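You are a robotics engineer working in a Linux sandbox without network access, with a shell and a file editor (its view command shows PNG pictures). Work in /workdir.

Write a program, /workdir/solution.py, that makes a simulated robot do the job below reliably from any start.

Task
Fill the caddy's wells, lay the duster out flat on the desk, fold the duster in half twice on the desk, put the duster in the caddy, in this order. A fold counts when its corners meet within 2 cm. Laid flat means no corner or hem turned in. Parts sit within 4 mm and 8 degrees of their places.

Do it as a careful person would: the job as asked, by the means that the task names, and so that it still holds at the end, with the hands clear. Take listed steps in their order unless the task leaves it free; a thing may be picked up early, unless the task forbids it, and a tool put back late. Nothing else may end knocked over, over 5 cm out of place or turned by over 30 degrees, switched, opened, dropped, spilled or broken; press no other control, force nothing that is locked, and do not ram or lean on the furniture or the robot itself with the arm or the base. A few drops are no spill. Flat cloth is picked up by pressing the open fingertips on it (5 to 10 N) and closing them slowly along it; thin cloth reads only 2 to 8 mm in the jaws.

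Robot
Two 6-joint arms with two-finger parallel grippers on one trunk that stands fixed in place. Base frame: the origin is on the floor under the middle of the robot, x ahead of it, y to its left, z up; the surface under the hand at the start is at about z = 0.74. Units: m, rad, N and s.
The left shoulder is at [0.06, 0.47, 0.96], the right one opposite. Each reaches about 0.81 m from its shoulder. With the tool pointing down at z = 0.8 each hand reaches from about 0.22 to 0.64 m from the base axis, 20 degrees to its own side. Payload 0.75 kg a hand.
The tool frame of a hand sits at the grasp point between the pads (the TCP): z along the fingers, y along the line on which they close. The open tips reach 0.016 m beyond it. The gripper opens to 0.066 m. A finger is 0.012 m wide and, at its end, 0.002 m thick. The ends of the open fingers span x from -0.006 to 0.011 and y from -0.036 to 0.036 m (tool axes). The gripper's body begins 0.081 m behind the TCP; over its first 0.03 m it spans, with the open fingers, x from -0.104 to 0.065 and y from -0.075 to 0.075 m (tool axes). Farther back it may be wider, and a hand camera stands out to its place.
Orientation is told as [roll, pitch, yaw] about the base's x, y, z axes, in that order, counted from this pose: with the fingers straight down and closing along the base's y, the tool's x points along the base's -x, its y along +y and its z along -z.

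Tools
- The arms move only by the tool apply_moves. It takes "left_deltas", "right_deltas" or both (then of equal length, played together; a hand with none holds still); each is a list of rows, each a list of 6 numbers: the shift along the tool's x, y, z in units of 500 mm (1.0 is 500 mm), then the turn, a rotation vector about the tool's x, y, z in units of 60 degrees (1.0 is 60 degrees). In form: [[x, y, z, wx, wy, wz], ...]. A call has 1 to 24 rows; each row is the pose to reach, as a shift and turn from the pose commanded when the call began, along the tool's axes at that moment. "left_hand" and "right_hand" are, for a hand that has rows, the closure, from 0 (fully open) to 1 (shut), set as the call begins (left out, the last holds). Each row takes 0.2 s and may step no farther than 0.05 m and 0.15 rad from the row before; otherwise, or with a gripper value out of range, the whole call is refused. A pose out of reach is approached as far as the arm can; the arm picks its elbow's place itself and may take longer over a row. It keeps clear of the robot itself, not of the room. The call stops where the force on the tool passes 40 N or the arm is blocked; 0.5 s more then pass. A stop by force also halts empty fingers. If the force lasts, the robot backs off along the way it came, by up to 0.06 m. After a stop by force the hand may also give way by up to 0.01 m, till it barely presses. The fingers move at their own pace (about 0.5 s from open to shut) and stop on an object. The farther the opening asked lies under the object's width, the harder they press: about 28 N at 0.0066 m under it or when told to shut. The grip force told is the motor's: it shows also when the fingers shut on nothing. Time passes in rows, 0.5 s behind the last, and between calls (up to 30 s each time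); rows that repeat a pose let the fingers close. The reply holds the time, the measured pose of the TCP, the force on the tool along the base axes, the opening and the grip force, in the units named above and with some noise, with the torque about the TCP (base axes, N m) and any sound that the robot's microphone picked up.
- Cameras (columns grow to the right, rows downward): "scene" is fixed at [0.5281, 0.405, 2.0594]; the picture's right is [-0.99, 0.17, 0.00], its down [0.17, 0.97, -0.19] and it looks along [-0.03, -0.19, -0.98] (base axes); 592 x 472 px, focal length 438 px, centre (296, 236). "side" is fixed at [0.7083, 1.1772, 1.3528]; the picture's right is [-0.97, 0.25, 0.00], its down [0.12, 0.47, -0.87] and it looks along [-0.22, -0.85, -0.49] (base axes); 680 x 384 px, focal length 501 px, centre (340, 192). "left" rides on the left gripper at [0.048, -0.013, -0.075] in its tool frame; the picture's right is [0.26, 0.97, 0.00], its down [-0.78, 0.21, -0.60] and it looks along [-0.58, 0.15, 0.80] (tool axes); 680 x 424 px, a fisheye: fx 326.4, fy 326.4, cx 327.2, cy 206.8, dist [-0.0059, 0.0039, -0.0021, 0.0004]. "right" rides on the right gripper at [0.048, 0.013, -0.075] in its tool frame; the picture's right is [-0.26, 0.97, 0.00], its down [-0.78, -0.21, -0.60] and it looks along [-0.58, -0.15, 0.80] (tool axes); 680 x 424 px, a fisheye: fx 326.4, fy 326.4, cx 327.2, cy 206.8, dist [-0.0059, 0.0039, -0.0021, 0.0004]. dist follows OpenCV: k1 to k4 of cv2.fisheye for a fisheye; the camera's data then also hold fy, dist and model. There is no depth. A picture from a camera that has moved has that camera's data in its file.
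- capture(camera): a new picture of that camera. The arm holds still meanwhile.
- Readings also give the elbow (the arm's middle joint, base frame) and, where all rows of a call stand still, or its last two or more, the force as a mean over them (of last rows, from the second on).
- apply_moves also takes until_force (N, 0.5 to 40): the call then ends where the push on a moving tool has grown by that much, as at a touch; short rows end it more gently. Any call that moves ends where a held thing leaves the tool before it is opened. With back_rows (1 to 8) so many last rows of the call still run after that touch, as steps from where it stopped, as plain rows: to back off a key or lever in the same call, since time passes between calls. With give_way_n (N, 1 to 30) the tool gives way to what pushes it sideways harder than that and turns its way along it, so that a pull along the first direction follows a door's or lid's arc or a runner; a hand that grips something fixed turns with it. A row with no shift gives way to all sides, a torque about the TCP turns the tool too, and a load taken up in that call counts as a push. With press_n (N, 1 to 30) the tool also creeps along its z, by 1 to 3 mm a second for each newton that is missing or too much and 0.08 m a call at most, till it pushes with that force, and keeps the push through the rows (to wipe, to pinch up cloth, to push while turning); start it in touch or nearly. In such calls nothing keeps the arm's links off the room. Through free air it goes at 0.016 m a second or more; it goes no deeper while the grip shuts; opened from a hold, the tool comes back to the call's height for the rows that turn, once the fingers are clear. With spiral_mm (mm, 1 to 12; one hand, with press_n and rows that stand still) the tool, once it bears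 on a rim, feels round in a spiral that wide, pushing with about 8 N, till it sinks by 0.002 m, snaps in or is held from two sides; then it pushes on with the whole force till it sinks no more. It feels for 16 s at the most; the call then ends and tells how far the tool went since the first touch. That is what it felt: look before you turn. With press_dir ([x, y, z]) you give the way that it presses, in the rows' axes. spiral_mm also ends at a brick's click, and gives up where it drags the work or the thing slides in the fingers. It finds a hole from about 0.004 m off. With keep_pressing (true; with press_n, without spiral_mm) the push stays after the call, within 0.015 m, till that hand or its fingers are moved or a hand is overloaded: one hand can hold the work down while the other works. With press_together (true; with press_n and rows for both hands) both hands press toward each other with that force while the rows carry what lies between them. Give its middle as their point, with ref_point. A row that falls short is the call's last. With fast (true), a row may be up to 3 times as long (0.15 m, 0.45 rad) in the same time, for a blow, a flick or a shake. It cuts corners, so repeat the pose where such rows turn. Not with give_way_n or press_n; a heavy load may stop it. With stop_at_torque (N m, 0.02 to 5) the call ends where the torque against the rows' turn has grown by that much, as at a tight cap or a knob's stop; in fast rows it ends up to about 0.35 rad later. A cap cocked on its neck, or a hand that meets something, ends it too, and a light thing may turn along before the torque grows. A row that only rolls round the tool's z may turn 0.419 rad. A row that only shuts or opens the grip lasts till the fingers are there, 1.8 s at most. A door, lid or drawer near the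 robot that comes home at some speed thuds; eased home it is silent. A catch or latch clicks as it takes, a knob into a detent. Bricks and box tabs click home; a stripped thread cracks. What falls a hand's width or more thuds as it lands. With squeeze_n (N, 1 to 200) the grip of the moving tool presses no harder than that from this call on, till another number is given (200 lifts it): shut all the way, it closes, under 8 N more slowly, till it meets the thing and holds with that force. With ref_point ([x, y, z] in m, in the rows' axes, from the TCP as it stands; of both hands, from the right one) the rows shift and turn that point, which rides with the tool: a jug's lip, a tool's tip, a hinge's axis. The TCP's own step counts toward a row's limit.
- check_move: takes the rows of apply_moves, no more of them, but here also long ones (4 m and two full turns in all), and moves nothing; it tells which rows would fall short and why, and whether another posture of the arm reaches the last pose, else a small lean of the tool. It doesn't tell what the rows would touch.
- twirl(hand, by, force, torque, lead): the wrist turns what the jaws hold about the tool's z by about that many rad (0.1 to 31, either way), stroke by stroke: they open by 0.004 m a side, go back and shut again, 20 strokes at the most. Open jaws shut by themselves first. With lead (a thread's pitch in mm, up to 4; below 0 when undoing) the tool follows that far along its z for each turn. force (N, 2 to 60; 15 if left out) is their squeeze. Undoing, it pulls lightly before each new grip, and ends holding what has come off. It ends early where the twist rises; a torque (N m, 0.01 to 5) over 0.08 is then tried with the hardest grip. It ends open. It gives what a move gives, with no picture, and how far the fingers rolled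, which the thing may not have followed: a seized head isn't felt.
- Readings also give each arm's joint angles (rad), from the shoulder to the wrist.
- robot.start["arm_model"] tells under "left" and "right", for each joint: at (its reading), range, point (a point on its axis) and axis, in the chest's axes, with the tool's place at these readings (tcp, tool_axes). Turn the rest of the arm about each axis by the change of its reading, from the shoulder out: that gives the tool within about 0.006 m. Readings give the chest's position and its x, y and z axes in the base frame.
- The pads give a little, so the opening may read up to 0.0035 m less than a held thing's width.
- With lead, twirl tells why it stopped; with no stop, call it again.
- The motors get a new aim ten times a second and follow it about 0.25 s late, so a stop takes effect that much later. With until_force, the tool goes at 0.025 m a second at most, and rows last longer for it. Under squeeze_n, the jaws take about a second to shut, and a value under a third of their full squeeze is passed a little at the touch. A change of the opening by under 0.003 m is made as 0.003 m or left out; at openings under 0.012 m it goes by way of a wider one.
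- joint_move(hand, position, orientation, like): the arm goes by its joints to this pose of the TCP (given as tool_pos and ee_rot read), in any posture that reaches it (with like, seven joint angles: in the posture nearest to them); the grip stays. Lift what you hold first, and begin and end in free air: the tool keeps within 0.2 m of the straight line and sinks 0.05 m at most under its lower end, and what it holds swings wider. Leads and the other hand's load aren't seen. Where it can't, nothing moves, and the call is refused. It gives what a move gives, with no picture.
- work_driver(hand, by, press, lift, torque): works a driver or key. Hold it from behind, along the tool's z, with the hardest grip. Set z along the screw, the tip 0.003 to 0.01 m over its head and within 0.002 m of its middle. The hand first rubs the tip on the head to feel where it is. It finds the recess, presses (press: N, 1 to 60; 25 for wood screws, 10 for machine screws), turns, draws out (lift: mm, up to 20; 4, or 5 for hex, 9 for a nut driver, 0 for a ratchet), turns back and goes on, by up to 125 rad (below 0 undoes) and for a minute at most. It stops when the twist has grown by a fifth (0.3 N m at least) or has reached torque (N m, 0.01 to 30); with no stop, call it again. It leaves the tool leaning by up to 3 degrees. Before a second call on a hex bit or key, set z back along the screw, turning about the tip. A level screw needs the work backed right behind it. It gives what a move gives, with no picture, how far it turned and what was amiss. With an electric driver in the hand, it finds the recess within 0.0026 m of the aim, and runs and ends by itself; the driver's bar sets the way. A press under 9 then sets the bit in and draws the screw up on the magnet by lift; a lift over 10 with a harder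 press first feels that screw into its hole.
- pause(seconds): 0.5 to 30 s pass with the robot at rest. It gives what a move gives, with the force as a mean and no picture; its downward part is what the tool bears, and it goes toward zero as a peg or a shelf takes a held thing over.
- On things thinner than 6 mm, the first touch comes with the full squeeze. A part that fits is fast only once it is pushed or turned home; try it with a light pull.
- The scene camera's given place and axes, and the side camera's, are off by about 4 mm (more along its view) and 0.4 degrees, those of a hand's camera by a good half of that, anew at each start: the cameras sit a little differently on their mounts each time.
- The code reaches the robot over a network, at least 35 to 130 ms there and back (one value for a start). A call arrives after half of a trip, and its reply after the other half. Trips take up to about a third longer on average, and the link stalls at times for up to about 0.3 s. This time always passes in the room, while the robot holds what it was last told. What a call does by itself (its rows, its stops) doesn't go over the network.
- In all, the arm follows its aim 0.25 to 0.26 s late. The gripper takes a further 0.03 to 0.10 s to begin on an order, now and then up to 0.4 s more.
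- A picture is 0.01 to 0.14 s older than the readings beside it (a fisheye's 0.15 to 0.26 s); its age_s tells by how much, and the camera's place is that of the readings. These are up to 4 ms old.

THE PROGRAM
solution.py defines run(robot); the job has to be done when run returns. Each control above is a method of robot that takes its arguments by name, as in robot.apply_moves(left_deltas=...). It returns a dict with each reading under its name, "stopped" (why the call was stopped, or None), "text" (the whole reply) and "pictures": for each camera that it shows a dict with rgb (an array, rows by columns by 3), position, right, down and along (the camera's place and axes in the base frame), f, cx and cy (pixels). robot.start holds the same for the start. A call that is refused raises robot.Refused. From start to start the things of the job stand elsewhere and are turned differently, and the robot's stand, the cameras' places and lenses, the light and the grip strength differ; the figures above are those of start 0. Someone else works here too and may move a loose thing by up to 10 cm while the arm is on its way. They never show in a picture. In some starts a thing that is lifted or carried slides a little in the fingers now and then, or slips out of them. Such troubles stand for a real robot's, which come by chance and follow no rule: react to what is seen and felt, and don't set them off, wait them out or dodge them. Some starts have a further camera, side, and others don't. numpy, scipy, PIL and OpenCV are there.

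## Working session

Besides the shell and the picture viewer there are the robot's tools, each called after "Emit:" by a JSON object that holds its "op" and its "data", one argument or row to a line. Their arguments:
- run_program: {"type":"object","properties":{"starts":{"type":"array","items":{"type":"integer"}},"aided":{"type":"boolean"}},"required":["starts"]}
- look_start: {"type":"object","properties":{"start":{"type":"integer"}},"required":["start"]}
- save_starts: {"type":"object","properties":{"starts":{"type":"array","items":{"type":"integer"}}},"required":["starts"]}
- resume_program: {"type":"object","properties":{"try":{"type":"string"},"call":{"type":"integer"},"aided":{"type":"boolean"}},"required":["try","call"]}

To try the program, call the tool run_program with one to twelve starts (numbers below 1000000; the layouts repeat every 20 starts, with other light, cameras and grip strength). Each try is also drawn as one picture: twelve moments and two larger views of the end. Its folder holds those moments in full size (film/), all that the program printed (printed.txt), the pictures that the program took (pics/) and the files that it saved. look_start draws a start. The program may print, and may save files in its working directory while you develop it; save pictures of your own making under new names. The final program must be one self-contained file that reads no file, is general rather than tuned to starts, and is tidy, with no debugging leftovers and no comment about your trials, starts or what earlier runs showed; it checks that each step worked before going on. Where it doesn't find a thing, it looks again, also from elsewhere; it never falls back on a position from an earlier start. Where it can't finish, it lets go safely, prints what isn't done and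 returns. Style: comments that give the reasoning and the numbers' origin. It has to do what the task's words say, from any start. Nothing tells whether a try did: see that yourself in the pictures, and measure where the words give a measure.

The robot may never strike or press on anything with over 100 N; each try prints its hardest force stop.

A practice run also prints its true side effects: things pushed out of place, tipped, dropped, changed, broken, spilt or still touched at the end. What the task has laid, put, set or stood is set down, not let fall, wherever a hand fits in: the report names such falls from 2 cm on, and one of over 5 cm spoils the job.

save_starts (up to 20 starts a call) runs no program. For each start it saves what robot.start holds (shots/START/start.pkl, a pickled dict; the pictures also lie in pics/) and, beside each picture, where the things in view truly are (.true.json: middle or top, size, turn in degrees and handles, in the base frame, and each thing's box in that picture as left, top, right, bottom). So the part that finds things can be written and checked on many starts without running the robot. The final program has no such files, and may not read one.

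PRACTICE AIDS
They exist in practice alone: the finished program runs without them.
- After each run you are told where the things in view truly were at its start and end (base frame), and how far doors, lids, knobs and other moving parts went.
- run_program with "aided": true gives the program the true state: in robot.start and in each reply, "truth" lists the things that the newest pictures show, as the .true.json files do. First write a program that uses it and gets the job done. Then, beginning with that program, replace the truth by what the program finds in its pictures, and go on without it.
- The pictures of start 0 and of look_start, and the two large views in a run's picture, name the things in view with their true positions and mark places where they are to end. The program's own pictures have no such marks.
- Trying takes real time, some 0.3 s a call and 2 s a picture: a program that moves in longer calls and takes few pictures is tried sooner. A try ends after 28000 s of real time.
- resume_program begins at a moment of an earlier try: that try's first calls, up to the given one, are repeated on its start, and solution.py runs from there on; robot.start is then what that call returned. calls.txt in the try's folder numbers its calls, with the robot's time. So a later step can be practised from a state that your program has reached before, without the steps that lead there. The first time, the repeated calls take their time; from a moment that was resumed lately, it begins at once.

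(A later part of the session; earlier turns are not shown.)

Emit:
{"op": "run_program", "data": {
  "starts": [320,321,322,324,329,330,331,332,334,336,337,338],
  "aided": true
}}

```text
start 320: the program ran to its end; ended at 1799 s after 1180 calls; force stops 2, the hardest at 40 N; side effects: none; picture: runs/031_start320/film.png
truly, at the start (base frame, m): caddy middle [0.658, -0.248, 0.76], turned 158.0 degrees; polish bottle middle [0.416, -0.306, 0.797], turned 150.0 degrees; pot brush middle [0.317, -0.331, 0.776], turned -156.0 degrees; pumice block middle [0.409, -0.189, 0.775], turned -67.0 degrees; dry sponge middle [0.377, -0.412, 0.782], turned -104.0 degrees; duster middle [0.425, 0.208, 0.762], its own corners [[0.549, 0.235, 0.761], [0.466, 0.282, 0.743], [0.351, 0.147, 0.744], [0.496, 0.093, 0.743]], 28% lying open; desk top [0.599, 0.09, 0.74], turned 90.0 degrees; caddy top [0.671, -0.216, 0.745], turned 158.0 degrees
truly, at the end (base frame, m): caddy middle [0.66, -0.25, 0.76], turned 159.0 degrees; polish bottle middle [0.712, -0.381, 0.802], turned 126.0 degrees; pot brush middle [0.648, -0.357, 0.781], turned -154.0 degrees; pumice block middle [0.586, -0.333, 0.78], turned -21.0 degrees; dry sponge middle [0.53, -0.31, 0.787], turned -21.0 degrees; duster middle [0.433, 0.225, 0.747], its own corners [[0.363, 0.387, 0.752], [0.347, 0.374, 0.746], [0.363, 0.058, 0.743], [0.357, 0.074, 0.75]], 52% lying open; desk top [0.599, 0.09, 0.74], turned 90.0 degrees; caddy top [0.672, -0.218, 0.745], turned 159.0 degrees
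215   240s FILL [caddy(0,-20,-20) s (-1,-2,0)] pum0/7 pot0/4 dry0/3 pol8/16
285   339s FLAT [caddy(-160,-60,-20) s (1,1,0)] |0.28 drag 3 |0.47 far 5/3 O slide(35,-5) |1.00 a1.015
314   379s F1 ok (19,13) (-5,16) (153,318,155,328) 2/6 c(3,1) c(3,-3)
338   416s F2 ok max 29 (-5,0) (16,-11) (-6,2) (-5,9) (166,147,164,168) slide(5,100) (19,14) (-5,16) 4 VAR 0.06 0.3 0.026
347   428s -- P342 P347
  [call 482 stopped: in row 16 (right hand): the force on the tool passed its limit]
547   781s FLAT TOSS 7 |0.33 drag 3 |0.38 drag 4 |0.40 far 5/4 O |0.62 near 3/4 I |0.81 near 3/6 O |0.85 slide(44,0) |0.88 near 3/10 GIVEUP@483 [9.1, 3.0] O |0.50 TOSS 6 |0.38 far 5/4 O |0.60 near 3/5 I |0.99 a1.010
574   819s F1 ok (12,4) (-2,12) (154,317,155,324) 6/3 c(2,-3) c(5,-4)
601   860s F2 ok max 112 (-9,-30) (4,-38) (19,73) (-13,-6) (167,153,156,164) slide(14,94) (12,5) (-2,12) 3 VAR 0.02 0.7 0.019
610   872s -- P605 P610
782  1164s FLAT TOSS 6 |0.39 drag 5 |0.38 drag 3 |0.77 drag 3 |0.78 drag 3 |0.78 drag 3 |0.78 slide(101,0) |0.79 drag 3 |0.80 slide(40,0) |0.79 near 3/3 I |0.91 near 3/3 O slide(28,-3) |1.00 a1.029
809  1202s F1 ok (14,10) (-5,13) (154,319,156,329) 6/3 c(1,-3) c(4,-5)
817  1216s F1 BAD (13,11) (-6,12) (156,321,154,330) slide(15,89)
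  [call 914 stopped: in row 2 (right hand): the force on the tool passed its limit ]
939  1434s FLAT TOSS 4 |0.44 drag 5 |0.45 drag 3 |0.45 TOSS 6 |0.38 drag 4 |0.45 drag 3 |0.54 far 2/3 O |0.90 near 5/6 O |1.00 a1.023
969  1476s F1 ok (11,9) (-7,13) (158,319,155,326) 4/5 c(1,-2) c(4,-3)
994  1514s F2 ok max 23 (0,0) (12,-8) (-9,3) (-3,5) (163,152,167,160) slide(14,94) (11,10) (-8,14) 4 VAR 0.04 0.3 0.026
1003  1526s -- P998 P1003
1116  1721s FLAT TOSS 8 |0.40 drag 4 |0.42 drag 5 |0.46 drag 3 |0.46 drag 5 |0.55 far 5/4 O |0.72 near 3/3 I |0.99 a1.018
1145  1760s F1 ok (16,13) (-6,15) (153,316,156,328) 3/3 c(1,-2) c(5,-4)
1153  1774s F1 BAD (16,13) (-6,16) (152,317,157,330) slide(14,91)
1180  1799s END (2,-2,1) max 329 (6,-151) (23,-162) (-17,148) (-13,165) [caddy(160,79,39) s (-1,1,0)]

start 321: the program ran to its end; ended at 1720 s after 1220 calls; force stops 0; side effects: none; picture: runs/031_start321/film.png
truly, at the start (base frame, m): caddy middle [0.543, -0.214, 0.76], turned -20.0 degrees; polish bottle middle [0.307, -0.236, 0.797], turned -46.0 degrees; pot brush middle [0.32, -0.347, 0.776], turned -39.0 degrees; pumice block middle [0.33, -0.064, 0.775], turned -124.0 degrees; dry sponge middle [0.422, 0.044, 0.782], turned 104.0 degrees; duster middle [0.443, 0.437, 0.763], its own corners [[0.571, 0.45, 0.761], [0.499, 0.502, 0.743], [0.386, 0.389, 0.743], [0.489, 0.311, 0.743]], 28% lying open; desk top [0.599, 0.19, 0.74], turned 90.0 degrees; caddy top [0.532, -0.246, 0.745], turned -20.0 degrees
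truly, at the end (base frame, m): caddy middle [0.547, -0.215, 0.76], turned -21.0 degrees; polish bottle middle [0.494, -0.085, 0.802], turned -143.0 degrees; pot brush middle [0.558, -0.108, 0.781], turned -18.0 degrees; pumice block middle [0.621, -0.134, 0.78], turned 158.0 degrees; dry sponge middle [0.677, -0.155, 0.787], turned 159.0 degrees; duster middle [0.526, -0.246, 0.758], its own corners [[0.422, -0.288, 0.76], [0.441, -0.288, 0.771], [0.429, -0.281, 0.748], [0.423, -0.287, 0.755]], 27% lying open; desk top [0.599, 0.19, 0.74], turned 90.0 degrees; caddy top [0.535, -0.247, 0.745], turned -21.0 degrees
258   279s FILL [caddy(20,-100,-59) s (0,-3,0)] pum17/3 pot17/4 dry17/4 pol17/17 NOT@220 (-22,-344,-5) tilt 0 pol17/6
389   486s FLAT |0.28 drag 3 |0.53 far 5/2 O |0.96 slide(46,0) |0.96 far 2/3 O |1.00a1.002 slide(38,0) |1.00a1.012 near 3/4 I |0.95 near 3/4 O slide(28,-2) |0.99 a1.014
419   524s F1 ok (12,12) (-6,12) (152,318,155,323) 6/6 c(2,-3) c(-3,-3)
444   560s F2 ok max 23 (-3,0) (9,-11) (-6,0) (-1,10) (162,156,159,162) slide(10,99) (13,11) (-6,12) 7 VAR 0.04 0.7 0.026
453   571s -- P448 P453
498   652s FLAT TOSS 5 |0.49 near 4/5 O slide(29,-9) |1.00 a1.011
529   692s F1 ok (9,8) (-5,10) (153,315,154,320) 2/7 c(2,-2) c(-2,-5)
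554   728s F2 BAD max 244 (9,-56) (18,-61) (11,-58) (-38,176) None slide(4,101) (9,8) (-5,11) 2 VAR 0.06 0.7 0.019
563   739s -- P558 P563
626   841s FLAT TOSS 4 |0.36 near 5/3 O |0.81 near 4/3 I |1.00 a1.010
655   878s F1 ok (3,9) (-20,14) (154,318,148,324) 3/3 c(2,-4) c(-5,-4)
680   915s F2 ok max 40 (-18,1) (-16,-9) (22,1) (10,6) (155,174,150,152) slide(12,107) (3,9) (-19,13) 3 VAR 0.04 0.3 0.019
689   925s -- P684 P689
842  1174s FLAT TOSS 6 |0.30 drag 2 |0.28 drag 5 |0.31 TOSS 4 |0.40 drag 5 |0.52 drag 5 |0.51 drag 5 |0.70 near 5/2 I |0.96 far 2/3 O slide(44,5) |1.00 a1.011
871  1212s F1 ok (13,8) (-9,16) (154,320,154,323) 3/2 c(3,-3) c(-3,-3)
893  1243s F1 ok (12,9) (-11,14) (157,315,154,319) slide(2,97) (12,9) (-9,15) MISS@890 26
906  1260s F1 ok (12,8) (-11,12) (157,317,154,315) MISS@903 26
924  1284s F2 BAD max 223 (5,-53) (18,-59) (3,-48) (-25,160) (203,146,156,257) 4 VAR 0.06 0.3 0.019
933  1294s -- P928 P933
1099  1567s FLAT TOSS 7 |0.41 far 5/6 O |0.50 far MISS@975 39/39 O |0.50 far MISS@982 39/39 O |0.50 TOSS 4 |0.36 drag 5 |0.36 drag 2 |0.39 TOSS 5 |0.33 drag 3 |0.35 near 3/7 O |0.52 near 2/4 I |1.00 a1.003
1129  1606s F1 ok (-11,-1) (-7,4) (151,317,151,315) 2/3 c(0,-5) c(-1,-6)
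1156  1643s F2 ok max 20 (10,-5) (-3,-5) (-7,-3) (0,12) (157,153,161,160) slide(-3,86) (-11,-1) (-8,5) 7 VAR 0.06 0.3 0.019
1169  1658s F2 ok max 20 (10,-5) (-3,-5) (-7,-3) (0,12) (157,153,161,160) P1160 P1165
1178  1677s F2 ok max 22 (10,-6) (-2,-6) (-7,-2) (0,14) (157,151,161,162) slide(48,-335)
1192  1697s -- 9 STOW True True (-7,-2) top 55 STOWED True
1220  1720s END (4,-1,0) max 19 (1,-5) (-6,1) (-7,1) (12,3) [caddy(-20,97,59) s (-5,2,0)]

start 322: the program ran to its end; ended at 1576 s after 1138 calls; force stops 1, the hardest at 40 N; side effects: none; picture: runs/031_start322/film.png
truly, at the start (base frame, m): caddy middle [0.636, -0.173, 0.76], turned -146.0 degrees; polish bottle middle [0.339, -0.124, 0.797], turned -72.0 degrees; pot brush middle [0.334, -0.386, 0.776], turned -114.0 degrees; pumice block middle [0.325, -0.215, 0.775], turned -35.0 degrees; dry sponge middle [0.313, -0.001, 0.782], turned -68.0 degrees; duster middle [0.444, 0.367, 0.763], its own corners [[0.552, 0.294, 0.757], [0.535, 0.406, 0.743], [0.363, 0.375, 0.743], [0.398, 0.24, 0.747]], 28% lying open; desk top [0.549, 0.14, 0.74], turned 90.0 degrees; caddy top [0.617, -0.145, 0.745], turned -146.0 degrees
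truly, at the end (base frame, m): caddy middle [0.637, -0.175, 0.76], turned -147.0 degrees; polish bottle middle [0.773, -0.208, 0.802], turned -51.0 degrees; pot brush middle [0.716, -0.246, 0.781], turned -64.0 degrees; pumice block middle [0.661, -0.282, 0.78], turned 33.0 degrees; dry sponge middle [0.612, -0.315, 0.787], turned 33.0 degrees; duster middle [0.623, -0.162, 0.758], its own corners [[0.633, -0.254, 0.783], [0.621, -0.261, 0.776], [0.593, -0.264, 0.757], [0.604, -0.27, 0.748]], 27% lying open; desk top [0.549, 0.14, 0.74], turned 90.0 degrees; caddy top [0.618, -0.146, 0.745], turned -147.0 degrees
223   248s FILL [caddy(-59,0,-49) s (0,0,0)] pum0/3 pot0/7 dry0/4 pol8/8 NOT@195 (335,-84,-5) tilt 0 pol8/3
  [call 281 stopped: in row 2 (right hand): the force on the tool passed its limit ]
313   374s FLAT [caddy(-59,-120,-59) s (-3,0,0)] |0.28 drag 3 |0.54 far 4/3 O |0.97 near 4/4 I slide(24,1) |1.00 a1.004
340   410s F1 ok (15,5) (0,13) (156,315,156,320) 6/2 c(0,0) c(-3,2)
362   440s F1 ok (14,6) (-2,11) (153,313,160,309) slide(13,96) (14,6) (0,13) MISS@359 26
379   463s F2 ok max 18 (-5,0) (10,-6) (-2,0) (-3,7) (157,152,156,157) 6 VAR 0.06 0.3 0.019
388   474s -- P383 P388
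483   627s FLAT TOSS 4 |0.37 drag 3 |0.42 drag 4 |0.69 near 3/4 I |0.99a0.985 near 6/4 O |1.00 a1.006
510   663s F1 ok (14,8) (-2,12) (153,314,157,324) 5/6 c(1,-1) c(-4,2)
536   700s F2 ok max 30 (-1,-3) (13,-9) (-4,1) (-8,11) (155,149,165,164) slide(8,94) (14,8) (-2,12) 6 VAR 0.02 0.3 0.019
545   710s -- P540 P545
722   984s FLAT TOSS 3 GIVEUP@559 [0.0] |0.28 drag 4 |0.29 drag 4 |0.29 TOSS 9 |0.29 drag 5 |0.31 drag 3 |0.33 drag 5 |0.34 TOSS 4 |0.51 drag 3 |0.75 drag 3 |0.79 slide(58,0) |0.81 near 4/8 O |1.00 a1.005
752  1023s F1 ok (11,11) (1,11) (154,312,156,324) 6/6 c(1,-1) c(-2,1)
776  1055s F1 ok (11,10) (-1,10) (154,312,157,316) slide(11,104) (12,10) (1,11) MISS@773 26
793  1078s F2 ok max 14 (-5,3) (6,-5) (2,-3) (-3,5) (159,147,153,160) 6 VAR 0.04 0.7 0.019
802  1089s -- P797 P802
916  1260s FLAT TOSS 8 GIVEUP@815 [0.0] |0.27 drag 4 |0.28 drag 5 GIVEUP@841 [0.0] |0.27 TOSS 4 GIVEUP@856 [0.0] |0.27 drag 3 |0.28 drag 4 |0.27 TOSS 8 |0.31 drag 6 |0.44 drag
916  1260s -- no hand can take hold of the duster
1008  1412s FLAT TOSS 8 |0.43 drag 3 |0.49 near 3/3 I |0.81 near 2/4 O |0.98a0.979 near 3/4 I |1.00 a0.998
1036  1449s F1 ok (15,11) (-8,17) (154,312,152,327) 3/2 c(1,-1) c(-4,2)
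1062  1486s F2 ok max 20 (-4,2) (10,-10) (-6,-1) (-1,7) (154,152,153,161) slide(18,97) (16,11) (-9,17) 6 VAR 0.04 0.3 0.026
1075  1501s F2 ok max 20 (-4,2) (10,-10) (-6,-1) (-1,7) (154,152,152,161) P1066 P1071
1084  1520s F2 ok max 21 (-4,2) (11,-10) (-5,0) (-1,8) (154,154,148,163) slide(61,-320)
1100  1543s -- 8 STOW True True (5,16) top 50 STOWED True
1138  1576s END (1,-2,0) max 41 (-10,7) (-20,0) (8,0) (21,-6) [caddy(116,120,110) s (0,1,0)]

start 324: the program ran to its end; ended at 2066 s after 1357 calls; force stops 1, the hardest at 40 N; side effects: none; picture: runs/031_start324/film.png
truly, at the start (base frame, m): caddy middle [0.577, -0.357, 0.76], turned 35.0 degrees; polish bottle middle [0.339, -0.032, 0.797], turned -63.0 degrees; pot brush middle [0.287, -0.382, 0.776], turned 130.0 degrees; pumice block middle [0.275, -0.234, 0.775], turned 178.0 degrees; dry sponge middle [0.333, -0.173, 0.782], turned 18.0 degrees; duster middle [0.31, 0.287, 0.762], its own corners [[0.435, 0.266, 0.76], [0.379, 0.338, 0.745], [0.239, 0.25, 0.744], [0.328, 0.152, 0.743]], 28% lying open; desk top [0.499, 0.09, 0.74], turned 90.0 degrees; caddy top [0.596, -0.385, 0.745], turned 35.0 degrees
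truly, at the end (base frame, m): caddy middle [0.572, -0.36, 0.76], turned 36.0 degrees; polish bottle middle [0.434, -0.33, 0.802], turned -99.0 degrees; pot brush middle [0.491, -0.292, 0.781], turned 139.0 degrees; pumice block middle [0.546, -0.253, 0.78], turned -144.0 degrees; dry sponge middle [0.593, -0.218, 0.787], turned 36.0 degrees; duster middle [0.416, 0.289, 0.754], its own corners [[0.345, 0.358, 0.766], [0.342, 0.368, 0.754], [0.35, 0.372, 0.748], [0.338, 0.362, 0.743]], 28% lying open; desk top [0.499, 0.09, 0.74], turned 90.0 degrees; caddy top [0.592, -0.387, 0.745], turned 36.0 degrees
ow 2 (right hand): the force on the tool passed its limit ]
259   335s FLAT [caddy(-59,0,70) s (-3,-3,1)] |0.28 drag 3 |0.51 far 2/4 O slide(32,0) |1.00a1.001 near 3/5 O slide(27,-3) |1.00 a1.013
286   372s F1 ok (4,9) (-6,14) (151,318,151,323) 3/2 c(4,-2) c(-1,1)
312   411s F2 BAD max 216 (10,-47) (14,-56) (13,-50) (-37,154) None slide(10,94) (5,9) (-6,14) 6 VAR 0.06 0.7 0.019
321   423s -- P316 P321
445   634s FLAT TOSS 4 |0.41 drag 2 |0.77 drag 2 |0.85 slide(109,0) |0.86 near 3/4 I |0.91 near 3/3 O slide(28,0) |1.00a1.016 near 3/3 I |1.00 a1.015
472   672s F1 ok (11,8) (-6,13) (154,317,153,323) 2/3 c(3,-2) c(-2,2)
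497   709s F2 ok max 17 (-1,0) (8,-7) (-7,0) (0,7) (158,153,161,160) slide(12,102) (11,8) (-6,13) 7 VAR 0.04 0.3 0.019
506   721s -- P501 P506
566   826s FLAT TOSS 7 |0.44 near 4/3 I |0.88 near 3/4 O |0.99 a0.995
594   865s F1 ok (6,4) (-8,13) (151,318,153,315) 2/2 c(1,-3) c(-2,0)
620   904s F2 ok max 17 (0,-1) (6,-6) (-6,-3) (1,11) (156,153,161,160) slide(8,96) (7,5) (-8,12) 6 VAR 0.06 0.3 0.019
629   915s -- P624 P629
667   981s FLAT TOSS 4 |0.42 near 4/4 I |1.00 a1.011
695  1020s F1 ok (9,7) (-10,15) (156,315,153,326) 2/3 c(-1,-4) c(1,-2)
720  1057s F2 ok max 14 (-5,1) (5,-6) (-3,-3) (3,8) (156,152,154,160) slide(-1,80) (8,7) (-11,14) 7 VAR 0.04 0.3 0.026
729  1068s -- P724 P729
796  1176s FLAT TOSS 3 |0.36 drag 5 |0.35 drag 4 |0.49 far 6/4 O |0.54 drag
796  1176s -- no hand can take hold of the duster
1015  1544s FLAT TOSS 6 |0.35 drag 2 |0.39 drag 3 |0.40 drag 3 |0.40 TOSS 4 |0.47 drag 2 |0.48 drag 2 |0.50 TOSS 5 |0.42 drag 3 |0.43 far 3/5 O |0.50 near 3/3 I |0.88 near 6/4 O slide(27,0) |1.00a1.017 near 3/3 I |1.00 a1.012
1042  1582s F1 ok (13,11) (-11,14) (150,319,153,328) 6/3 c(1,-3) c(2,-2)
1067  1619s F2 ok max 20 (-3,2) (10,-10) (-7,0) (1,8) (156,153,155,167) slide(7,65) (13,11) (-11,15) 6 VAR 0.06 0.7 0.026
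1076  1631s -- P1071 P1076
1260  1944s FLAT TOSS MISS@1090 26 |0.27 drag 3 |0.29 drag 3 |0.29 TOSS 9 |0.31 drag 6 |0.33 drag 5 |0.34 TOSS 7 |0.35 drag 9 |0.38 near 5/10 O |0.70 near 5/6 O |0.73 near 4/6 O slide(26,0) |1.00 a1.010
1288  1984s F1 ok (13,9) (-6,10) (151,314,154,324) 3/4 c(4,-2) c(-1,-1)
1314  2022s F2 ok max 16 (-6,3) (7,-6) (-2,-3) (1,7) (155,153,153,165) slide(9,96) (13,9) (-6,10) 4 VAR 0.04 0.7 0.026
1327  2037s F2 ok max 16 (-6,3) (7,-6) (-1,-3) (1,7) (155,153,153,165) P1318 P1323
1327  2037s -- slide(67,-374) STOWED False
1357  2065s END (-5,-3,0) max 16 (-6,3) (7,-6) (-1,-3) (1,7) [caddy(54,-2,-68) s (3,2,0)]

start 329: the program ran to its end; ended at 1851 s after 1274 calls; force stops 2, the hardest at 40 N; side effects: none; picture: runs/031_start329/film.png
truly, at the start (base frame, m): caddy middle [0.653, -0.269, 0.76], turned 165.0 degrees; polish bottle middle [0.432, -0.348, 0.797], turned 115.0 degrees; pot brush middle [0.434, -0.488, 0.776], turned 166.0 degrees; pumice block middle [0.382, -0.275, 0.775], turned 69.0 degrees; dry sponge middle [0.385, -0.127, 0.782], turned 84.0 degrees; duster middle [0.479, 0.211, 0.762], its own corners [[0.598, 0.245, 0.757], [0.526, 0.289, 0.743], [0.4, 0.142, 0.744], [0.565, 0.116, 0.743]], 29% lying open; desk top [0.649, 0.04, 0.74], turned 90.0 degrees; caddy top [0.662, -0.236, 0.745], turned 165.0 degrees
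truly, at the end (base frame, m): caddy middle [0.656, -0.272, 0.76], turned 166.0 degrees; polish bottle middle [0.722, -0.397, 0.802], turned 131.0 degrees; pot brush middle [0.657, -0.379, 0.781], turned -150.0 degrees; pumice block middle [0.592, -0.361, 0.78], turned 166.0 degrees; dry sponge middle [0.535, -0.348, 0.787], turned 166.0 degrees; duster middle [0.654, -0.242, 0.758], its own corners [[0.562, -0.288, 0.754], [0.561, -0.3, 0.748], [0.587, -0.315, 0.766], [0.559, -0.3, 0.762]], 28% lying open; desk top [0.649, 0.04, 0.74], turned 90.0 degrees; caddy top [0.664, -0.239, 0.745], turned 166.0 degrees
196   205s FILL [caddy(0,0,-29) s (1,0,0)] pum0/6 pot0/3 dry0/5 pol8/11
284   328s FLAT [caddy(-140,-60,-20) s (-3,0,0)] |0.29 drag 3 |0.46 near 3/6 O |1.00a0.991 near 4/4 I slide(30,24) |1.00 a1.003
312   366s F1 ok (6,11) (-17,19) (145,314,152,322) 3/3 c(-2,2) c(-4,4)
338   403s F2 ok max 25 (0,-1) (5,-11) (-13,6) (8,5) (153,155,166,158) slide(5,103) (6,11) (-17,19) 6 VAR 0.06 0.7 0.019
347   414s -- P342 P347
433   564s FLAT TOSS 6 |0.31 near 7/3 O |0.79 near 3/3 I |0.94 near 3/3 O slide(32,0) |1.00 a1.002
462   602s F1 ok (9,6) (3,12) (154,316,153,324) 4/3 c(-4,0) c(0,2)
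487   638s F2 ok max 21 (-4,-2) (6,-10) (3,5) (-5,8) (156,151,154,160) slide(16,96) (9,6) (2,12) 5 VAR 0.02 0.7 0.019
496   649s -- P491 P496
  [call 572 stopped: in row 5 (right hand): the force on the tool passed its limit ]
  [call 601 stopped: in row 22 (right hand): the force on the tool passed its limit]
844  1201s FLAT TOSS 5 |0.37 drag 5 |0.36 drag 4 |0.48 far 4/3 O |0.62 near 3/3 I |0.82 near 5/6 GIVEUP@602 [4.6, 2.7] O |0.61 TOSS 7 |0.36 drag 3 |0.39 drag 3 |0.61 drag 2 |0.79 slide(44,0) |0.84 drag 3 |0.84 slide(62,0) |0.86 drag 3 |0.85 drag 3 |0.85 slide(50,0) |0.87 drag 3 |0.85 drag 3 |0.85 slide(50,0) |0.88 drag 3 |0.86 drag 4 |0.86 slide(56,0) |0.86 drag 3 |0.86 drag 3 |0.86 slide(58,0) |0.90 drag 3
844  1201s -- the duster won't lie flat
981  1429s FLAT |0.89 slide(42,0) |0.91 drag 3 |0.90 slide(60,0) |0.92 drag 3 |0.90 slide(52,0) |0.92 drag 3 |0.91 slide(58,0) |0.93 near 3/4 I |0.83 near 3/4 O |0.99a0.984 near 3/3 I |0.99 a0.995
1012  1468s F1 ok (9,8) (-14,16) (150,313,154,326) 3/4 c(1,3) c(-3,6)
1038  1505s F2 ok max 14 (-5,7) (4,-1) (-6,-7) (7,1) (152,142,151,154) slide(7,108) (9,8) (-15,17) 6 VAR 0.02 0.3 0.026
1047  1516s -- P1042 P1047
1148  1687s FLAT TOSS 7 |0.36 drag 5 |0.38 drag 4 |0.57 near 3/4 I |0.96 slide(52,0) |1.00a0.992 near 3/4 O slide(35,-1) |1.00 a1.005
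1176  1724s F1 ok (16,10) (-1,15) (151,317,154,323) 4/6 c(-2,1) c(-4,2)
1201  1760s F2 ok max 20 (-5,3) (9,-7) (-1,-6) (-3,10) (156,158,155,158) slide(12,101) (16,10) (-1,15) 5 VAR 0.02 0.3 0.026
1214  1775s F2 ok max 20 (-5,3) (9,-7) (-1,-5) (-3,10) (156,159,155,158) P1205 P1210
1222  1788s F2 ok max 23 (-4,1) (10,-7) (-1,-5) (-5,11) (156,155,156,159) swivel
1230  1802s F2 ok max 24 (-4,1) (10,-7) (-1,-6) (-4,13) (156,156,156,163) slide(-3,-108)
1246  1825s -- 8 STOW True True (9,6) top 57 STOWED True
1274  1850s END (3,-3,1) max 37 (-5,-3) (1,-14) (-7,-4) (12,21) [caddy(138,57,50) s (-2,1,0)]

start 330: the program ran to its end; ended at 1938 s after 1271 calls; force stops 0; side effects: none; picture: runs/031_start330/film.png
truly, at the start (base frame, m): caddy middle [0.685, -0.235, 0.76], turned 29.0 degrees; polish bottle middle [0.318, -0.151, 0.797], turned -74.0 degrees; pot brush middle [0.325, -0.366, 0.776], turned 106.0 degrees; pumice block middle [0.411, -0.056, 0.775], turned 177.0 degrees; dry sponge middle [0.372, -0.283, 0.782], turned 176.0 degrees; duster middle [0.414, 0.287, 0.763], its own corners [[0.535, 0.32, 0.763], [0.455, 0.366, 0.743], [0.34, 0.235, 0.744], [0.484, 0.172, 0.743]], 27% lying open; desk top [0.599, 0.09, 0.74], turned 90.0 degrees; caddy top [0.701, -0.265, 0.745], turned 29.0 degrees
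truly, at the end (base frame, m): caddy middle [0.688, -0.235, 0.76], turned 28.0 degrees; polish bottle middle [0.556, -0.19, 0.802], turned -144.0 degrees; pot brush middle [0.615, -0.156, 0.781], turned 46.0 degrees; pumice block middle [0.673, -0.126, 0.78], turned 29.0 degrees; dry sponge middle [0.726, -0.096, 0.787], turned 28.0 degrees; duster middle [0.701, -0.264, 0.758], its own corners [[0.713, -0.165, 0.766], [0.733, -0.158, 0.749], [0.745, -0.163, 0.754], [0.726, -0.163, 0.757]], 28% lying open; desk top [0.599, 0.09, 0.74], turned 90.0 degrees; caddy top [0.704, -0.265, 0.745], turned 28.0 degrees
3 dry8/4 pol0/4
239   301s FLAT [caddy(-160,-39,20) s (-2,1,0)] |0.27 drag 3 |0.53 far 3/2 O |0.99a0.984 slide(42,0) |1.00 a0.997
266   340s F1 ok (11,7) (-2,9) (152,316,152,317) 2/6 c(2,0) c(0,-1)
290   376s F2 ok max 17 (-3,0) (8,-5) (-2,-3) (-3,8) (153,149,153,159) slide(8,102) (11,7) (-2,9) 7 VAR 0.04 0.3 0.019
299   388s -- P294 P299
469   661s FLAT TOSS 8 GIVEUP@313 [0.0] |0.27 drag 4 |0.29 drag MISS@344 26 |0.28 TOSS 7 |0.37 drag 4 |0.40 near 4/4 I |0.44 near 8/4 O |0.49 drag 4 |0.49 drag 3 |0.56 far 3/3 O slide(29,-4) |1.00 a0.999
495   699s F1 ok (14,10) (-1,11) (154,313,150,323) 5/6 c(0,2) c(-1,-2)
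520   738s F2 ok max 22 (-4,2) (7,-10) (-2,-2) (-1,11) (157,151,152,162) slide(23,103) (15,10) (-1,11) 7 VAR 0.02 0.7 0.019
529   749s -- P524 P529
594   870s FLAT TOSS 7 |0.32 near 4/3 I |0.92 far 3/3 O |0.98a0.972 slide(62,0) |1.00 a0.993
620   907s F1 ok (7,8) (-4,17) (152,315,150,323) 2/2 c(0,-2) c(0,-1)
646   946s F2 ok max 17 (-3,-1) (5,-9) (-3,2) (1,8) (153,152,151,163) slide(19,91) (7,8) (-4,17) 6 VAR 0.04 0.7 0.019
655   957s -- P650 P655
695  1029s FLAT TOSS 4 |0.46 near 4/4 I |1.00 a0.988
722  1067s F1 ok (11,5) (-4,15) (153,313,152,322) 3/2 c(0,-1) c(0,0)
746  1104s F2 ok max 29 (1,-4) (10,-11) (-6,2) (-5,13) (155,149,159,164) slide(8,100) (10,5) (-5,15) 7 VAR 0.02 0.7 0.026
755  1115s -- P750 P755
977  1486s FLAT TOSS 2 |0.28 drag 7 |0.29 drag MISS@801 26 |0.28 TOSS 9 |0.28 drag 3 |0.30 drag 4 |0.33 TOSS 3 |0.50 near 4/4 I |0.80 drag 4 |0.85 drag 4 |0.90 slide(50,0) |0.94 drag 4 |0.94 slide(44,0) |0.97 drag 3 |0.96 slide(38,0) |0.98a0.965 near 3/5 O |1.00 a0.993
1005  1526s F1 ok (11,7) (-2,15) (153,314,151,322) 3/2 c(-1,0) c(1,-1)
1030  1564s F2 ok max 14 (-2,2) (8,-5) (-4,1) (-2,3) (152,147,155,154) slide(12,102) (10,7) (-2,14) 4 VAR 0.06 0.3 0.026
1039  1576s -- P1034 P1039
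1148  1768s FLAT TOSS 7 |0.39 drag 3 |0.96 slide(129,0) |0.98a0.958 drag 2 |0.96 slide(44,0) |0.97 near 3/4 I |1.00a0.984 near 3/4 O slide(27,4) |0.99 a1.003
1175  1806s F1 ok (10,8) (-2,14) (151,313,154,321) 2/7 c(0,-1) c(0,-1)
1201  1845s F2 ok max 23 (-3,-2) (8,-12) (-3,5) (-2,9) (155,150,156,159) slide(16,106) (10,8) (-2,14) 4 VAR 0.02 0.7 0.026
1214  1860s F2 ok max 23 (-3,-2) (8,-12) (-3,5) (-2,9) (154,149,156,159) P1205 P1210
1223  1880s F2 ok max 28 (-3,-3) (8,-13) (-3,3) (-3,13) (154,154,154,165) slide(66,-334)
1239  1905s -- 9 STOW True True (-1,2) top 38 STOWED True
1271  1937s END (2,0,0) max 32 (4,-4) (16,1) (-3,1) (-16,3) [caddy(194,64,-69) s (-3,0,0)]

start 331: the program ran to its end; ended at 108 s after 100 calls; force stops 0; side effects: caddy brush is still touched; picture: runs/031_start331/film.png
truly, at the start (base frame, m): caddy middle [0.577, -0.308, 0.76], turned 28.0 degrees; polish bottle middle [0.288, -0.269, 0.797], turned 147.0 degrees; pot brush middle [0.414, -0.58, 0.776], turned -7.0 degrees; pumice block middle [0.355, -0.372, 0.775], turned -104.0 degrees; dry sponge middle [0.304, -0.118, 0.782], turned 93.0 degrees; duster middle [0.437, 0.124, 0.766], its own corners [[0.548, 0.073, 0.743], [0.5, 0.184, 0.743], [0.372, 0.111, 0.743], [0.437, -0.011, 0.751]], 23% lying open; desk top [0.549, -0.06, 0.74], turned 90.0 degrees; caddy top [0.593, -0.339, 0.745], turned 28.0 degrees
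truly, at the end (base frame, m): caddy middle [0.577, -0.308, 0.76], turned 28.0 degrees; polish bottle middle [0.288, -0.269, 0.797], turned 147.0 degrees; pot brush middle [0.505, -0.229, 0.782], turned 17.0 degrees; pumice block middle [0.566, -0.198, 0.78], turned 27.0 degrees; dry sponge middle [0.304, -0.118, 0.782], turned 93.0 degrees; duster middle [0.437, 0.124, 0.766], its own corners [[0.548, 0.073, 0.743], [0.5, 0.184, 0.743], [0.372, 0.111, 0.743], [0.437, -0.011, 0.751]], 23% lying open; desk top [0.549, -0.06, 0.74], turned 90.0 degrees; caddy top [0.593, -0.339, 0.745], turned 28.0 degrees
100   108s FILL pum0/7
ValueError: not enough values to unpack (expected 3, got 0)
 [('run', 2560), ('fill_wells', 2501), ('fill_wells', 1755), ('move_thing', 2494), ('move_thing', 1705), ('insert', 1667), ('see_held', 2490), ('see_held', 1620), ('fit', 1074)]

start 332: the program ran to its end; ended at 1670 s after 1163 calls; force stops 0; side effects: none; picture: runs/031_start332/film.png
truly, at the start (base frame, m): caddy middle [0.704, -0.207, 0.76], turned -154.0 degrees; polish bottle middle [0.303, -0.29, 0.797], turned -107.0 degrees; pot brush middle [0.466, -0.448, 0.776], turned 98.0 degrees; pumice block middle [0.367, -0.2, 0.775], turned -166.0 degrees; dry sponge middle [0.431, 0.031, 0.782], turned 63.0 degrees; duster middle [0.408, 0.23, 0.764], its own corners [[0.529, 0.264, 0.753], [0.445, 0.318, 0.743], [0.32, 0.174, 0.744], [0.491, 0.125, 0.743]], 27% lying open; desk top [0.599, 0.09, 0.74], turned 90.0 degrees; caddy top [0.689, -0.176, 0.745], turned -154.0 degrees
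truly, at the end (base frame, m): caddy middle [0.705, -0.208, 0.76], turned -154.0 degrees; polish bottle middle [0.836, -0.258, 0.802], turned -44.0 degrees; pot brush middle [0.775, -0.289, 0.781], turned 162.0 degrees; pumice block middle [0.714, -0.318, 0.78], turned -154.0 degrees; dry sponge middle [0.661, -0.345, 0.787], turned 26.0 degrees; duster middle [0.687, -0.192, 0.758], its own corners [[0.646, -0.288, 0.755], [0.661, -0.299, 0.755], [0.679, -0.291, 0.775], [0.657, -0.297, 0.748]], 27% lying open; desk top [0.599, 0.09, 0.74], turned 90.0 degrees; caddy top [0.69, -0.178, 0.745], turned -154.0 degrees
185   199s FILL [caddy(-79,-19,-60) s (-2,-2,-1)] pum0/4 pot0/6 unseen dry17/5 pol8/4
251   290s FLAT [caddy(-120,-80,-40) s (-5,0,0)] |0.27 drag 4 |0.62 far 3/3 O |0.98a0.966 slide(34,0) |0.99 a0.998
281   330s F1 ok (18,9) (0,15) (155,318,158,321) 4/5 c(5,4) c(4,0)
306   371s F2 ok max 20 (-7,1) (11,-8) (0,1) (-3,6) (157,153,159,155) slide(13,103) (18,9) (0,14) 6 VAR 0.06 0.3 0.019
315   382s -- P310 P315
697   983s FLAT TOSS 8 |0.34 far 5/3 O |0.53 drag 3 |0.53 drag 3 |0.57 drag 4 |0.57 TOSS 4 |0.44 drag 2 |0.44 drag 4 |0.48 drag 2 |0.48 drag 3 |0.51 TOSS 4 |0.40 drag 2 |0.45 drag 5 |0.56 drag 4 |0.58 drag 2 |0.62 drag 2 |0.61 TOSS 4 |0.37 drag 3 |0.37 drag 4 |0.48 drag 2 |0.50 drag 3 |0.50 TOSS 5 GIVEUP@640 [0.0] |0.51 drag 4 |0.56 drag 4 |0.78 far 3/3 O slide(30,-6)
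697   983s -- the duster won't lie flat
701   987s FLAT |0.99 a1.014
730  1026s F1 ok (9,6) (-4,10) (153,314,153,326) 2/3 c(3,1) c(6,-1)
754  1061s F2 ok max 26 (-4,2) (1,-5) (10,-8) (-7,11) (157,152,155,167) slide(-2,84) (8,6) (-3,10) 6 VAR 0.06 0.3 0.019
763  1072s -- P758 P763
837  1187s FLAT TOSS 7 GIVEUP@777 [0.0] |0.26 drag 4 |0.28 drag 8 |0.28 TOSS 8 |0.32 drag 3 |0.33 drag
837  1187s -- no hand can take hold of the duster
928  1346s FLAT TOSS 9 |0.46 drag 3 |0.52 far 5/6 O |0.52 near 4/3 I |0.89 near 3/3 O |1.00 a0.997
955  1381s F1 ok (12,8) (-3,10) (154,315,152,319) 5/2 c(5,2) c(5,-1)
980  1418s F2 ok max 26 (-2,-2) (9,-10) (-4,-1) (-3,13) (154,154,157,157) slide(10,102) (11,8) (-4,11) 7 VAR 0.02 0.3 0.019
989  1429s -- P984 P989
1027  1499s FLAT TOSS 4 |0.39 near 4/6 O |1.00 a1.006
1055  1536s F1 ok (16,10) (-3,13) (151,317,157,324) 2/7 c(4,1) c(4,1)
1081  1574s F2 ok max 26 (-3,-1) (12,-10) (-5,2) (-4,10) (154,151,157,160) slide(10,104) (16,10) (-3,13) 5 VAR 0.04 0.7 0.026
1094  1588s F2 ok max 26 (-3,-1) (12,-10) (-5,2) (-4,10) (154,151,158,160) P1085 P1090
1102  1601s F2 ok max 27 (-3,-1) (13,-11) (-6,1) (-4,10) (155,150,158,163) swivel
1110  1615s F2 ok max 29 (-2,-2) (13,-11) (-5,0) (-6,12) (154,151,159,167) slide(6,-100)
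1125  1637s -- 7 STOW True True (10,12) top 42 STOWED True
1163  1670s END (1,-1,0) max 33 (-5,2) (-12,-10) (-1,5) (18,3) [caddy(190,94,98) s (0,0,0)]

start 334: the program ran to its end; ended at 1947 s after 1374 calls; force stops 0; side effects: none; picture: runs/031_start334/film.png
truly, at the start (base frame, m): caddy middle [0.583, -0.068, 0.76], turned -129.0 degrees; polish bottle middle [0.316, -0.163, 0.797], turned -113.0 degrees; pot brush middle [0.443, -0.306, 0.776], turned -15.0 degrees; pumice block middle [0.295, -0.258, 0.775], turned 180.0 degrees; dry sponge middle [0.323, 0.055, 0.782], turned -166.0 degrees; duster middle [0.455, 0.308, 0.762], its own corners [[0.571, 0.35, 0.763], [0.491, 0.399, 0.743], [0.388, 0.233, 0.744], [0.54, 0.206, 0.743]], 29% lying open; desk top [0.599, 0.14, 0.74], turned 90.0 degrees; caddy top [0.557, -0.047, 0.745], turned -129.0 degrees
truly, at the end (base frame, m): caddy middle [0.584, -0.067, 0.76], turned -129.0 degrees; polish bottle middle [0.725, -0.06, 0.802], turned -74.0 degrees; pot brush middle [0.682, -0.112, 0.781], turned 69.0 degrees; pumice block middle [0.638, -0.162, 0.78], turned -130.0 degrees; dry sponge middle [0.6, -0.207, 0.787], turned -129.0 degrees; duster middle [0.557, -0.053, 0.758], its own corners [[0.577, -0.16, 0.758], [0.599, -0.142, 0.766], [0.572, -0.16, 0.748], [0.561, -0.159, 0.756]], 28% lying open; desk top [0.599, 0.14, 0.74], turned 90.0 degrees; caddy top [0.557, -0.045, 0.745], turned -129.0 degrees
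2) (5,-10) (-1,0) (-1,13) (161,157,158,164) slide(10,98) (8,8) (-3,13) 6 VAR 0.06 0.7 0.026
318   376s -- P313 P318
473   616s FLAT TOSS 4 |0.32 drag 4 |0.40 drag 3 |0.70 drag 2 |0.70 drag 3 |0.69 TOSS 4 |0.30 near blind@415 MISS@415 39/39 O |0.30 drag 4 |0.36 drag 5 |0.42 far 2/3 O slide(36,1) |1.00 a1.012
501   654s F1 ok (10,7) (-6,15) (150,317,156,319) 3/7 c(-6,-2) c(-7,-2)
526   690s F2 ok max 23 (0,-2) (9,-6) (-5,-5) (-3,13) (162,150,165,162) slide(17,106) (10,7) (-6,14) 7 VAR 0.06 0.3 0.026
535   701s -- P530 P535
577   773s FLAT TOSS 7 |0.46 near 4/3 I |1.00 a0.995
606   812s F1 ok (11,11) (-10,17) (153,314,155,326) 2/3 c(-8,-1) c(-4,-5)
632   850s F2 ok max 35 (-1,-6) (11,-18) (-8,12) (-2,13) (163,156,163,175) slide(10,78) (11,11) (-10,17) 6 VAR 0.02 0.7 0.026
641   860s -- P636 P641
702   950s FLAT TOSS MISS@656 26 |0.28 drag 3 |0.30 drag 3 |0.29 TOSS 8 |0.31 drag
702   950s -- no hand can take hold of the duster
782  1087s FLAT TOSS 5 |0.33 far 6/4 O |0.77 near 2/3 I |0.89 near 3/3 O |1.00 a1.011
809  1123s F1 ok (15,7) (1,11) (153,319,155,321) 6/5 c(-6,-2) c(-5,-4)
834  1160s F2 ok max 23 (-5,0) (10,-7) (1,-2) (-6,10) (159,149,161,164) slide(20,92) (15,8) (1,11) 4 VAR 0.04 0.7 0.026
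843  1171s -- P838 P843
990  1401s FLAT TOSS 4 GIVEUP@857 [0.0] |0.35 drag 4 |0.54 drag 4 |0.62 drag 3 |0.72 drag 3 |0.76 drag 3 |0.87 slide(70,0) |0.87 near 2/4 I |0.95 near 4/3 O slide(28,-3) |1.00 a1.016
1020  1440s F1 ok (9,7) (2,12) (155,317,154,322) 4/6 c(-6,0) c(-5,-3)
1043  1473s F1 ok (9,10) (-3,10) (154,316,155,313) slide(17,98) (10,7) (2,11) 2 GIVEUP@1038 [0.0]
1060  1497s F2 ok max 19 (-2,-3) (7,-6) (-3,-1) (-3,10) (161,153,160,161) 7 VAR 0.02 0.7 0.019
1069  1507s -- P1064 P1069
1236  1771s FLAT TOSS 3 GIVEUP@1083 [0.7] |0.27 drag 4 |0.28 drag 3 |0.27 TOSS 4 |0.40 drag 4 |0.58 drag 5 |0.66 far 11/3 O |0.82 near 4/3 I |0.95 near 5/3 O slide(28,-3) |1.00 a1.016
1265  1810s F1 ok (11,8) (-3,11) (152,318,155,321) 2/6 c(-7,0) c(-5,-4)
1292  1849s F2 ok max 27 (-1,0) (10,-10) (-5,-1) (-5,12) (161,149,167,163) slide(16,96) (11,8) (-3,12) 6 VAR 0.02 0.3 0.026
1305  1864s F2 ok max 27 (-1,0) (10,-10) (-5,-1) (-5,12) (161,149,168,162) P1296 P1301
1313  1877s F2 ok max 30 (0,-1) (11,-10) (-3,-2) (-8,13) (165,150,170,164) swivel
1321  1891s F2 ok max 30 (0,-1) (11,-10) (-3,-2) (-8,13) (166,150,172,165) slide(-14,-119)
1336  1913s -- 8 STOW True True (5,4) top 47 STOWED True
1374  1947s END (1,1,0) max 42 (-7,1) (-16,-6) (-3,4) (25,1) [caddy(79,256,109) s (0,-1,0)]

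start 336: the program ran to its end; ended at 277 s after 242 calls; force stops 0; side effects: caddy sponge is still touched; picture: runs/031_start336/film.png
truly, at the start (base frame, m): caddy middle [0.606, -0.1, 0.76], turned 2.0 degrees; polish bottle middle [0.337, 0.009, 0.797], turned -161.0 degrees; pot brush middle [0.396, -0.306, 0.776], turned -147.0 degrees; pumice block middle [0.411, -0.194, 0.775], turned -75.0 degrees; dry sponge middle [0.423, 0.116, 0.782], turned -151.0 degrees; duster middle [0.433, 0.428, 0.762], its own corners [[0.56, 0.425, 0.761], [0.499, 0.495, 0.743], [0.349, 0.395, 0.744], [0.458, 0.291, 0.743]], 28% lying open; desk top [0.549, 0.24, 0.74], turned 90.0 degrees; caddy top [0.607, -0.134, 0.745], turned 2.0 degrees
truly, at the end (base frame, m): caddy middle [0.662, -0.254, 0.76], turned 72.0 degrees; polish bottle middle [0.534, -0.311, 0.802], turned 152.0 degrees; pot brush middle [0.557, -0.247, 0.781], turned -148.0 degrees; pumice block middle [0.577, -0.184, 0.78], turned -108.0 degrees; dry sponge middle [0.595, -0.128, 0.788], turned 74.0 degrees; duster middle [0.433, 0.428, 0.762], its own corners [[0.56, 0.425, 0.761], [0.499, 0.495, 0.743], [0.349, 0.395, 0.744], [0.458, 0.291, 0.743]], 28% lying open; desk top [0.549, 0.24, 0.74], turned 90.0 degrees; caddy top [0.694, -0.264, 0.745], turned 72.0 degrees
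242   277s FILL [caddy(59,-159,70) s (1,-5,0)] pum8/5 pot0/5 pol0/5 dry>desk0/1
ValueError: not enough values to unpack (expected 3, got 0)
 [('run', 2560), ('fill_wells', 2501), ('fill_wells', 1755), ('move_thing', 2494), ('move_thing', 1705), ('insert', 1667), ('see_held', 2490), ('see_held', 1620), ('fit', 1074)]

start 337: the program ran to its end; ended at 1873 s after 1299 calls; force stops 1, the hardest at 40 N; side effects: none; picture: runs/031_start337/film.png
truly, at the start (base frame, m): caddy middle [0.672, -0.3, 0.76], turned -30.0 degrees; polish bottle middle [0.451, -0.355, 0.797], turned 84.0 degrees; pot brush middle [0.386, -0.222, 0.776], turned 171.0 degrees; pumice block middle [0.361, -0.353, 0.775], turned 14.0 degrees; dry sponge middle [0.325, -0.127, 0.782], turned -92.0 degrees; duster middle [0.38, 0.298, 0.762], its own corners [[0.5, 0.239, 0.757], [0.471, 0.332, 0.743], [0.297, 0.296, 0.744], [0.324, 0.173, 0.757]], 28% lying open; desk top [0.549, 0.04, 0.74], turned 90.0 degrees; caddy top [0.655, -0.329, 0.745], turned -30.0 degrees
truly, at the end (base frame, m): caddy middle [0.67, -0.298, 0.76], turned -28.0 degrees; polish bottle middle [0.636, -0.161, 0.802], turned 19.0 degrees; pot brush middle [0.694, -0.193, 0.781], turned 67.0 degrees; pumice block middle [0.754, -0.225, 0.78], turned -28.0 degrees; dry sponge middle [0.805, -0.253, 0.787], turned 152.0 degrees; duster middle [0.409, 0.251, 0.751], its own corners [[0.345, 0.353, 0.749], [0.33, 0.342, 0.743], [0.307, 0.113, 0.743], [0.336, 0.348, 0.753]], 38% lying open; desk top [0.549, 0.04, 0.74], turned 90.0 degrees; caddy top [0.654, -0.328, 0.745], turned -28.0 degrees
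304   342s FILL [caddy(0,0,99) s s s (-3,5,2)] pum8/4 pot0/3 dry17/3 NOT@183 (-67,287,-5) tilt 0 dry17/4 NOT@213 (-67,288,-5) tilt 0 [caddy(-20,0,9) s (3,2,-1)] dry17/6 pol0/5
385   458s FLAT [caddy(-160,0,20) s (0,1,0)] |0.28 drag 8 |0.50 far 5/2 O |0.83 near 4/4 I |1.00 a1.004
414   497s F1 ok (14,8) (1,9) (153,318,156,321) 6/7 c(0,1) c(0,1)
435   528s F1 ok (15,9) (-1,10) (153,318,156,314) slide(16,98) (15,7) (0,9) MISS@432 26
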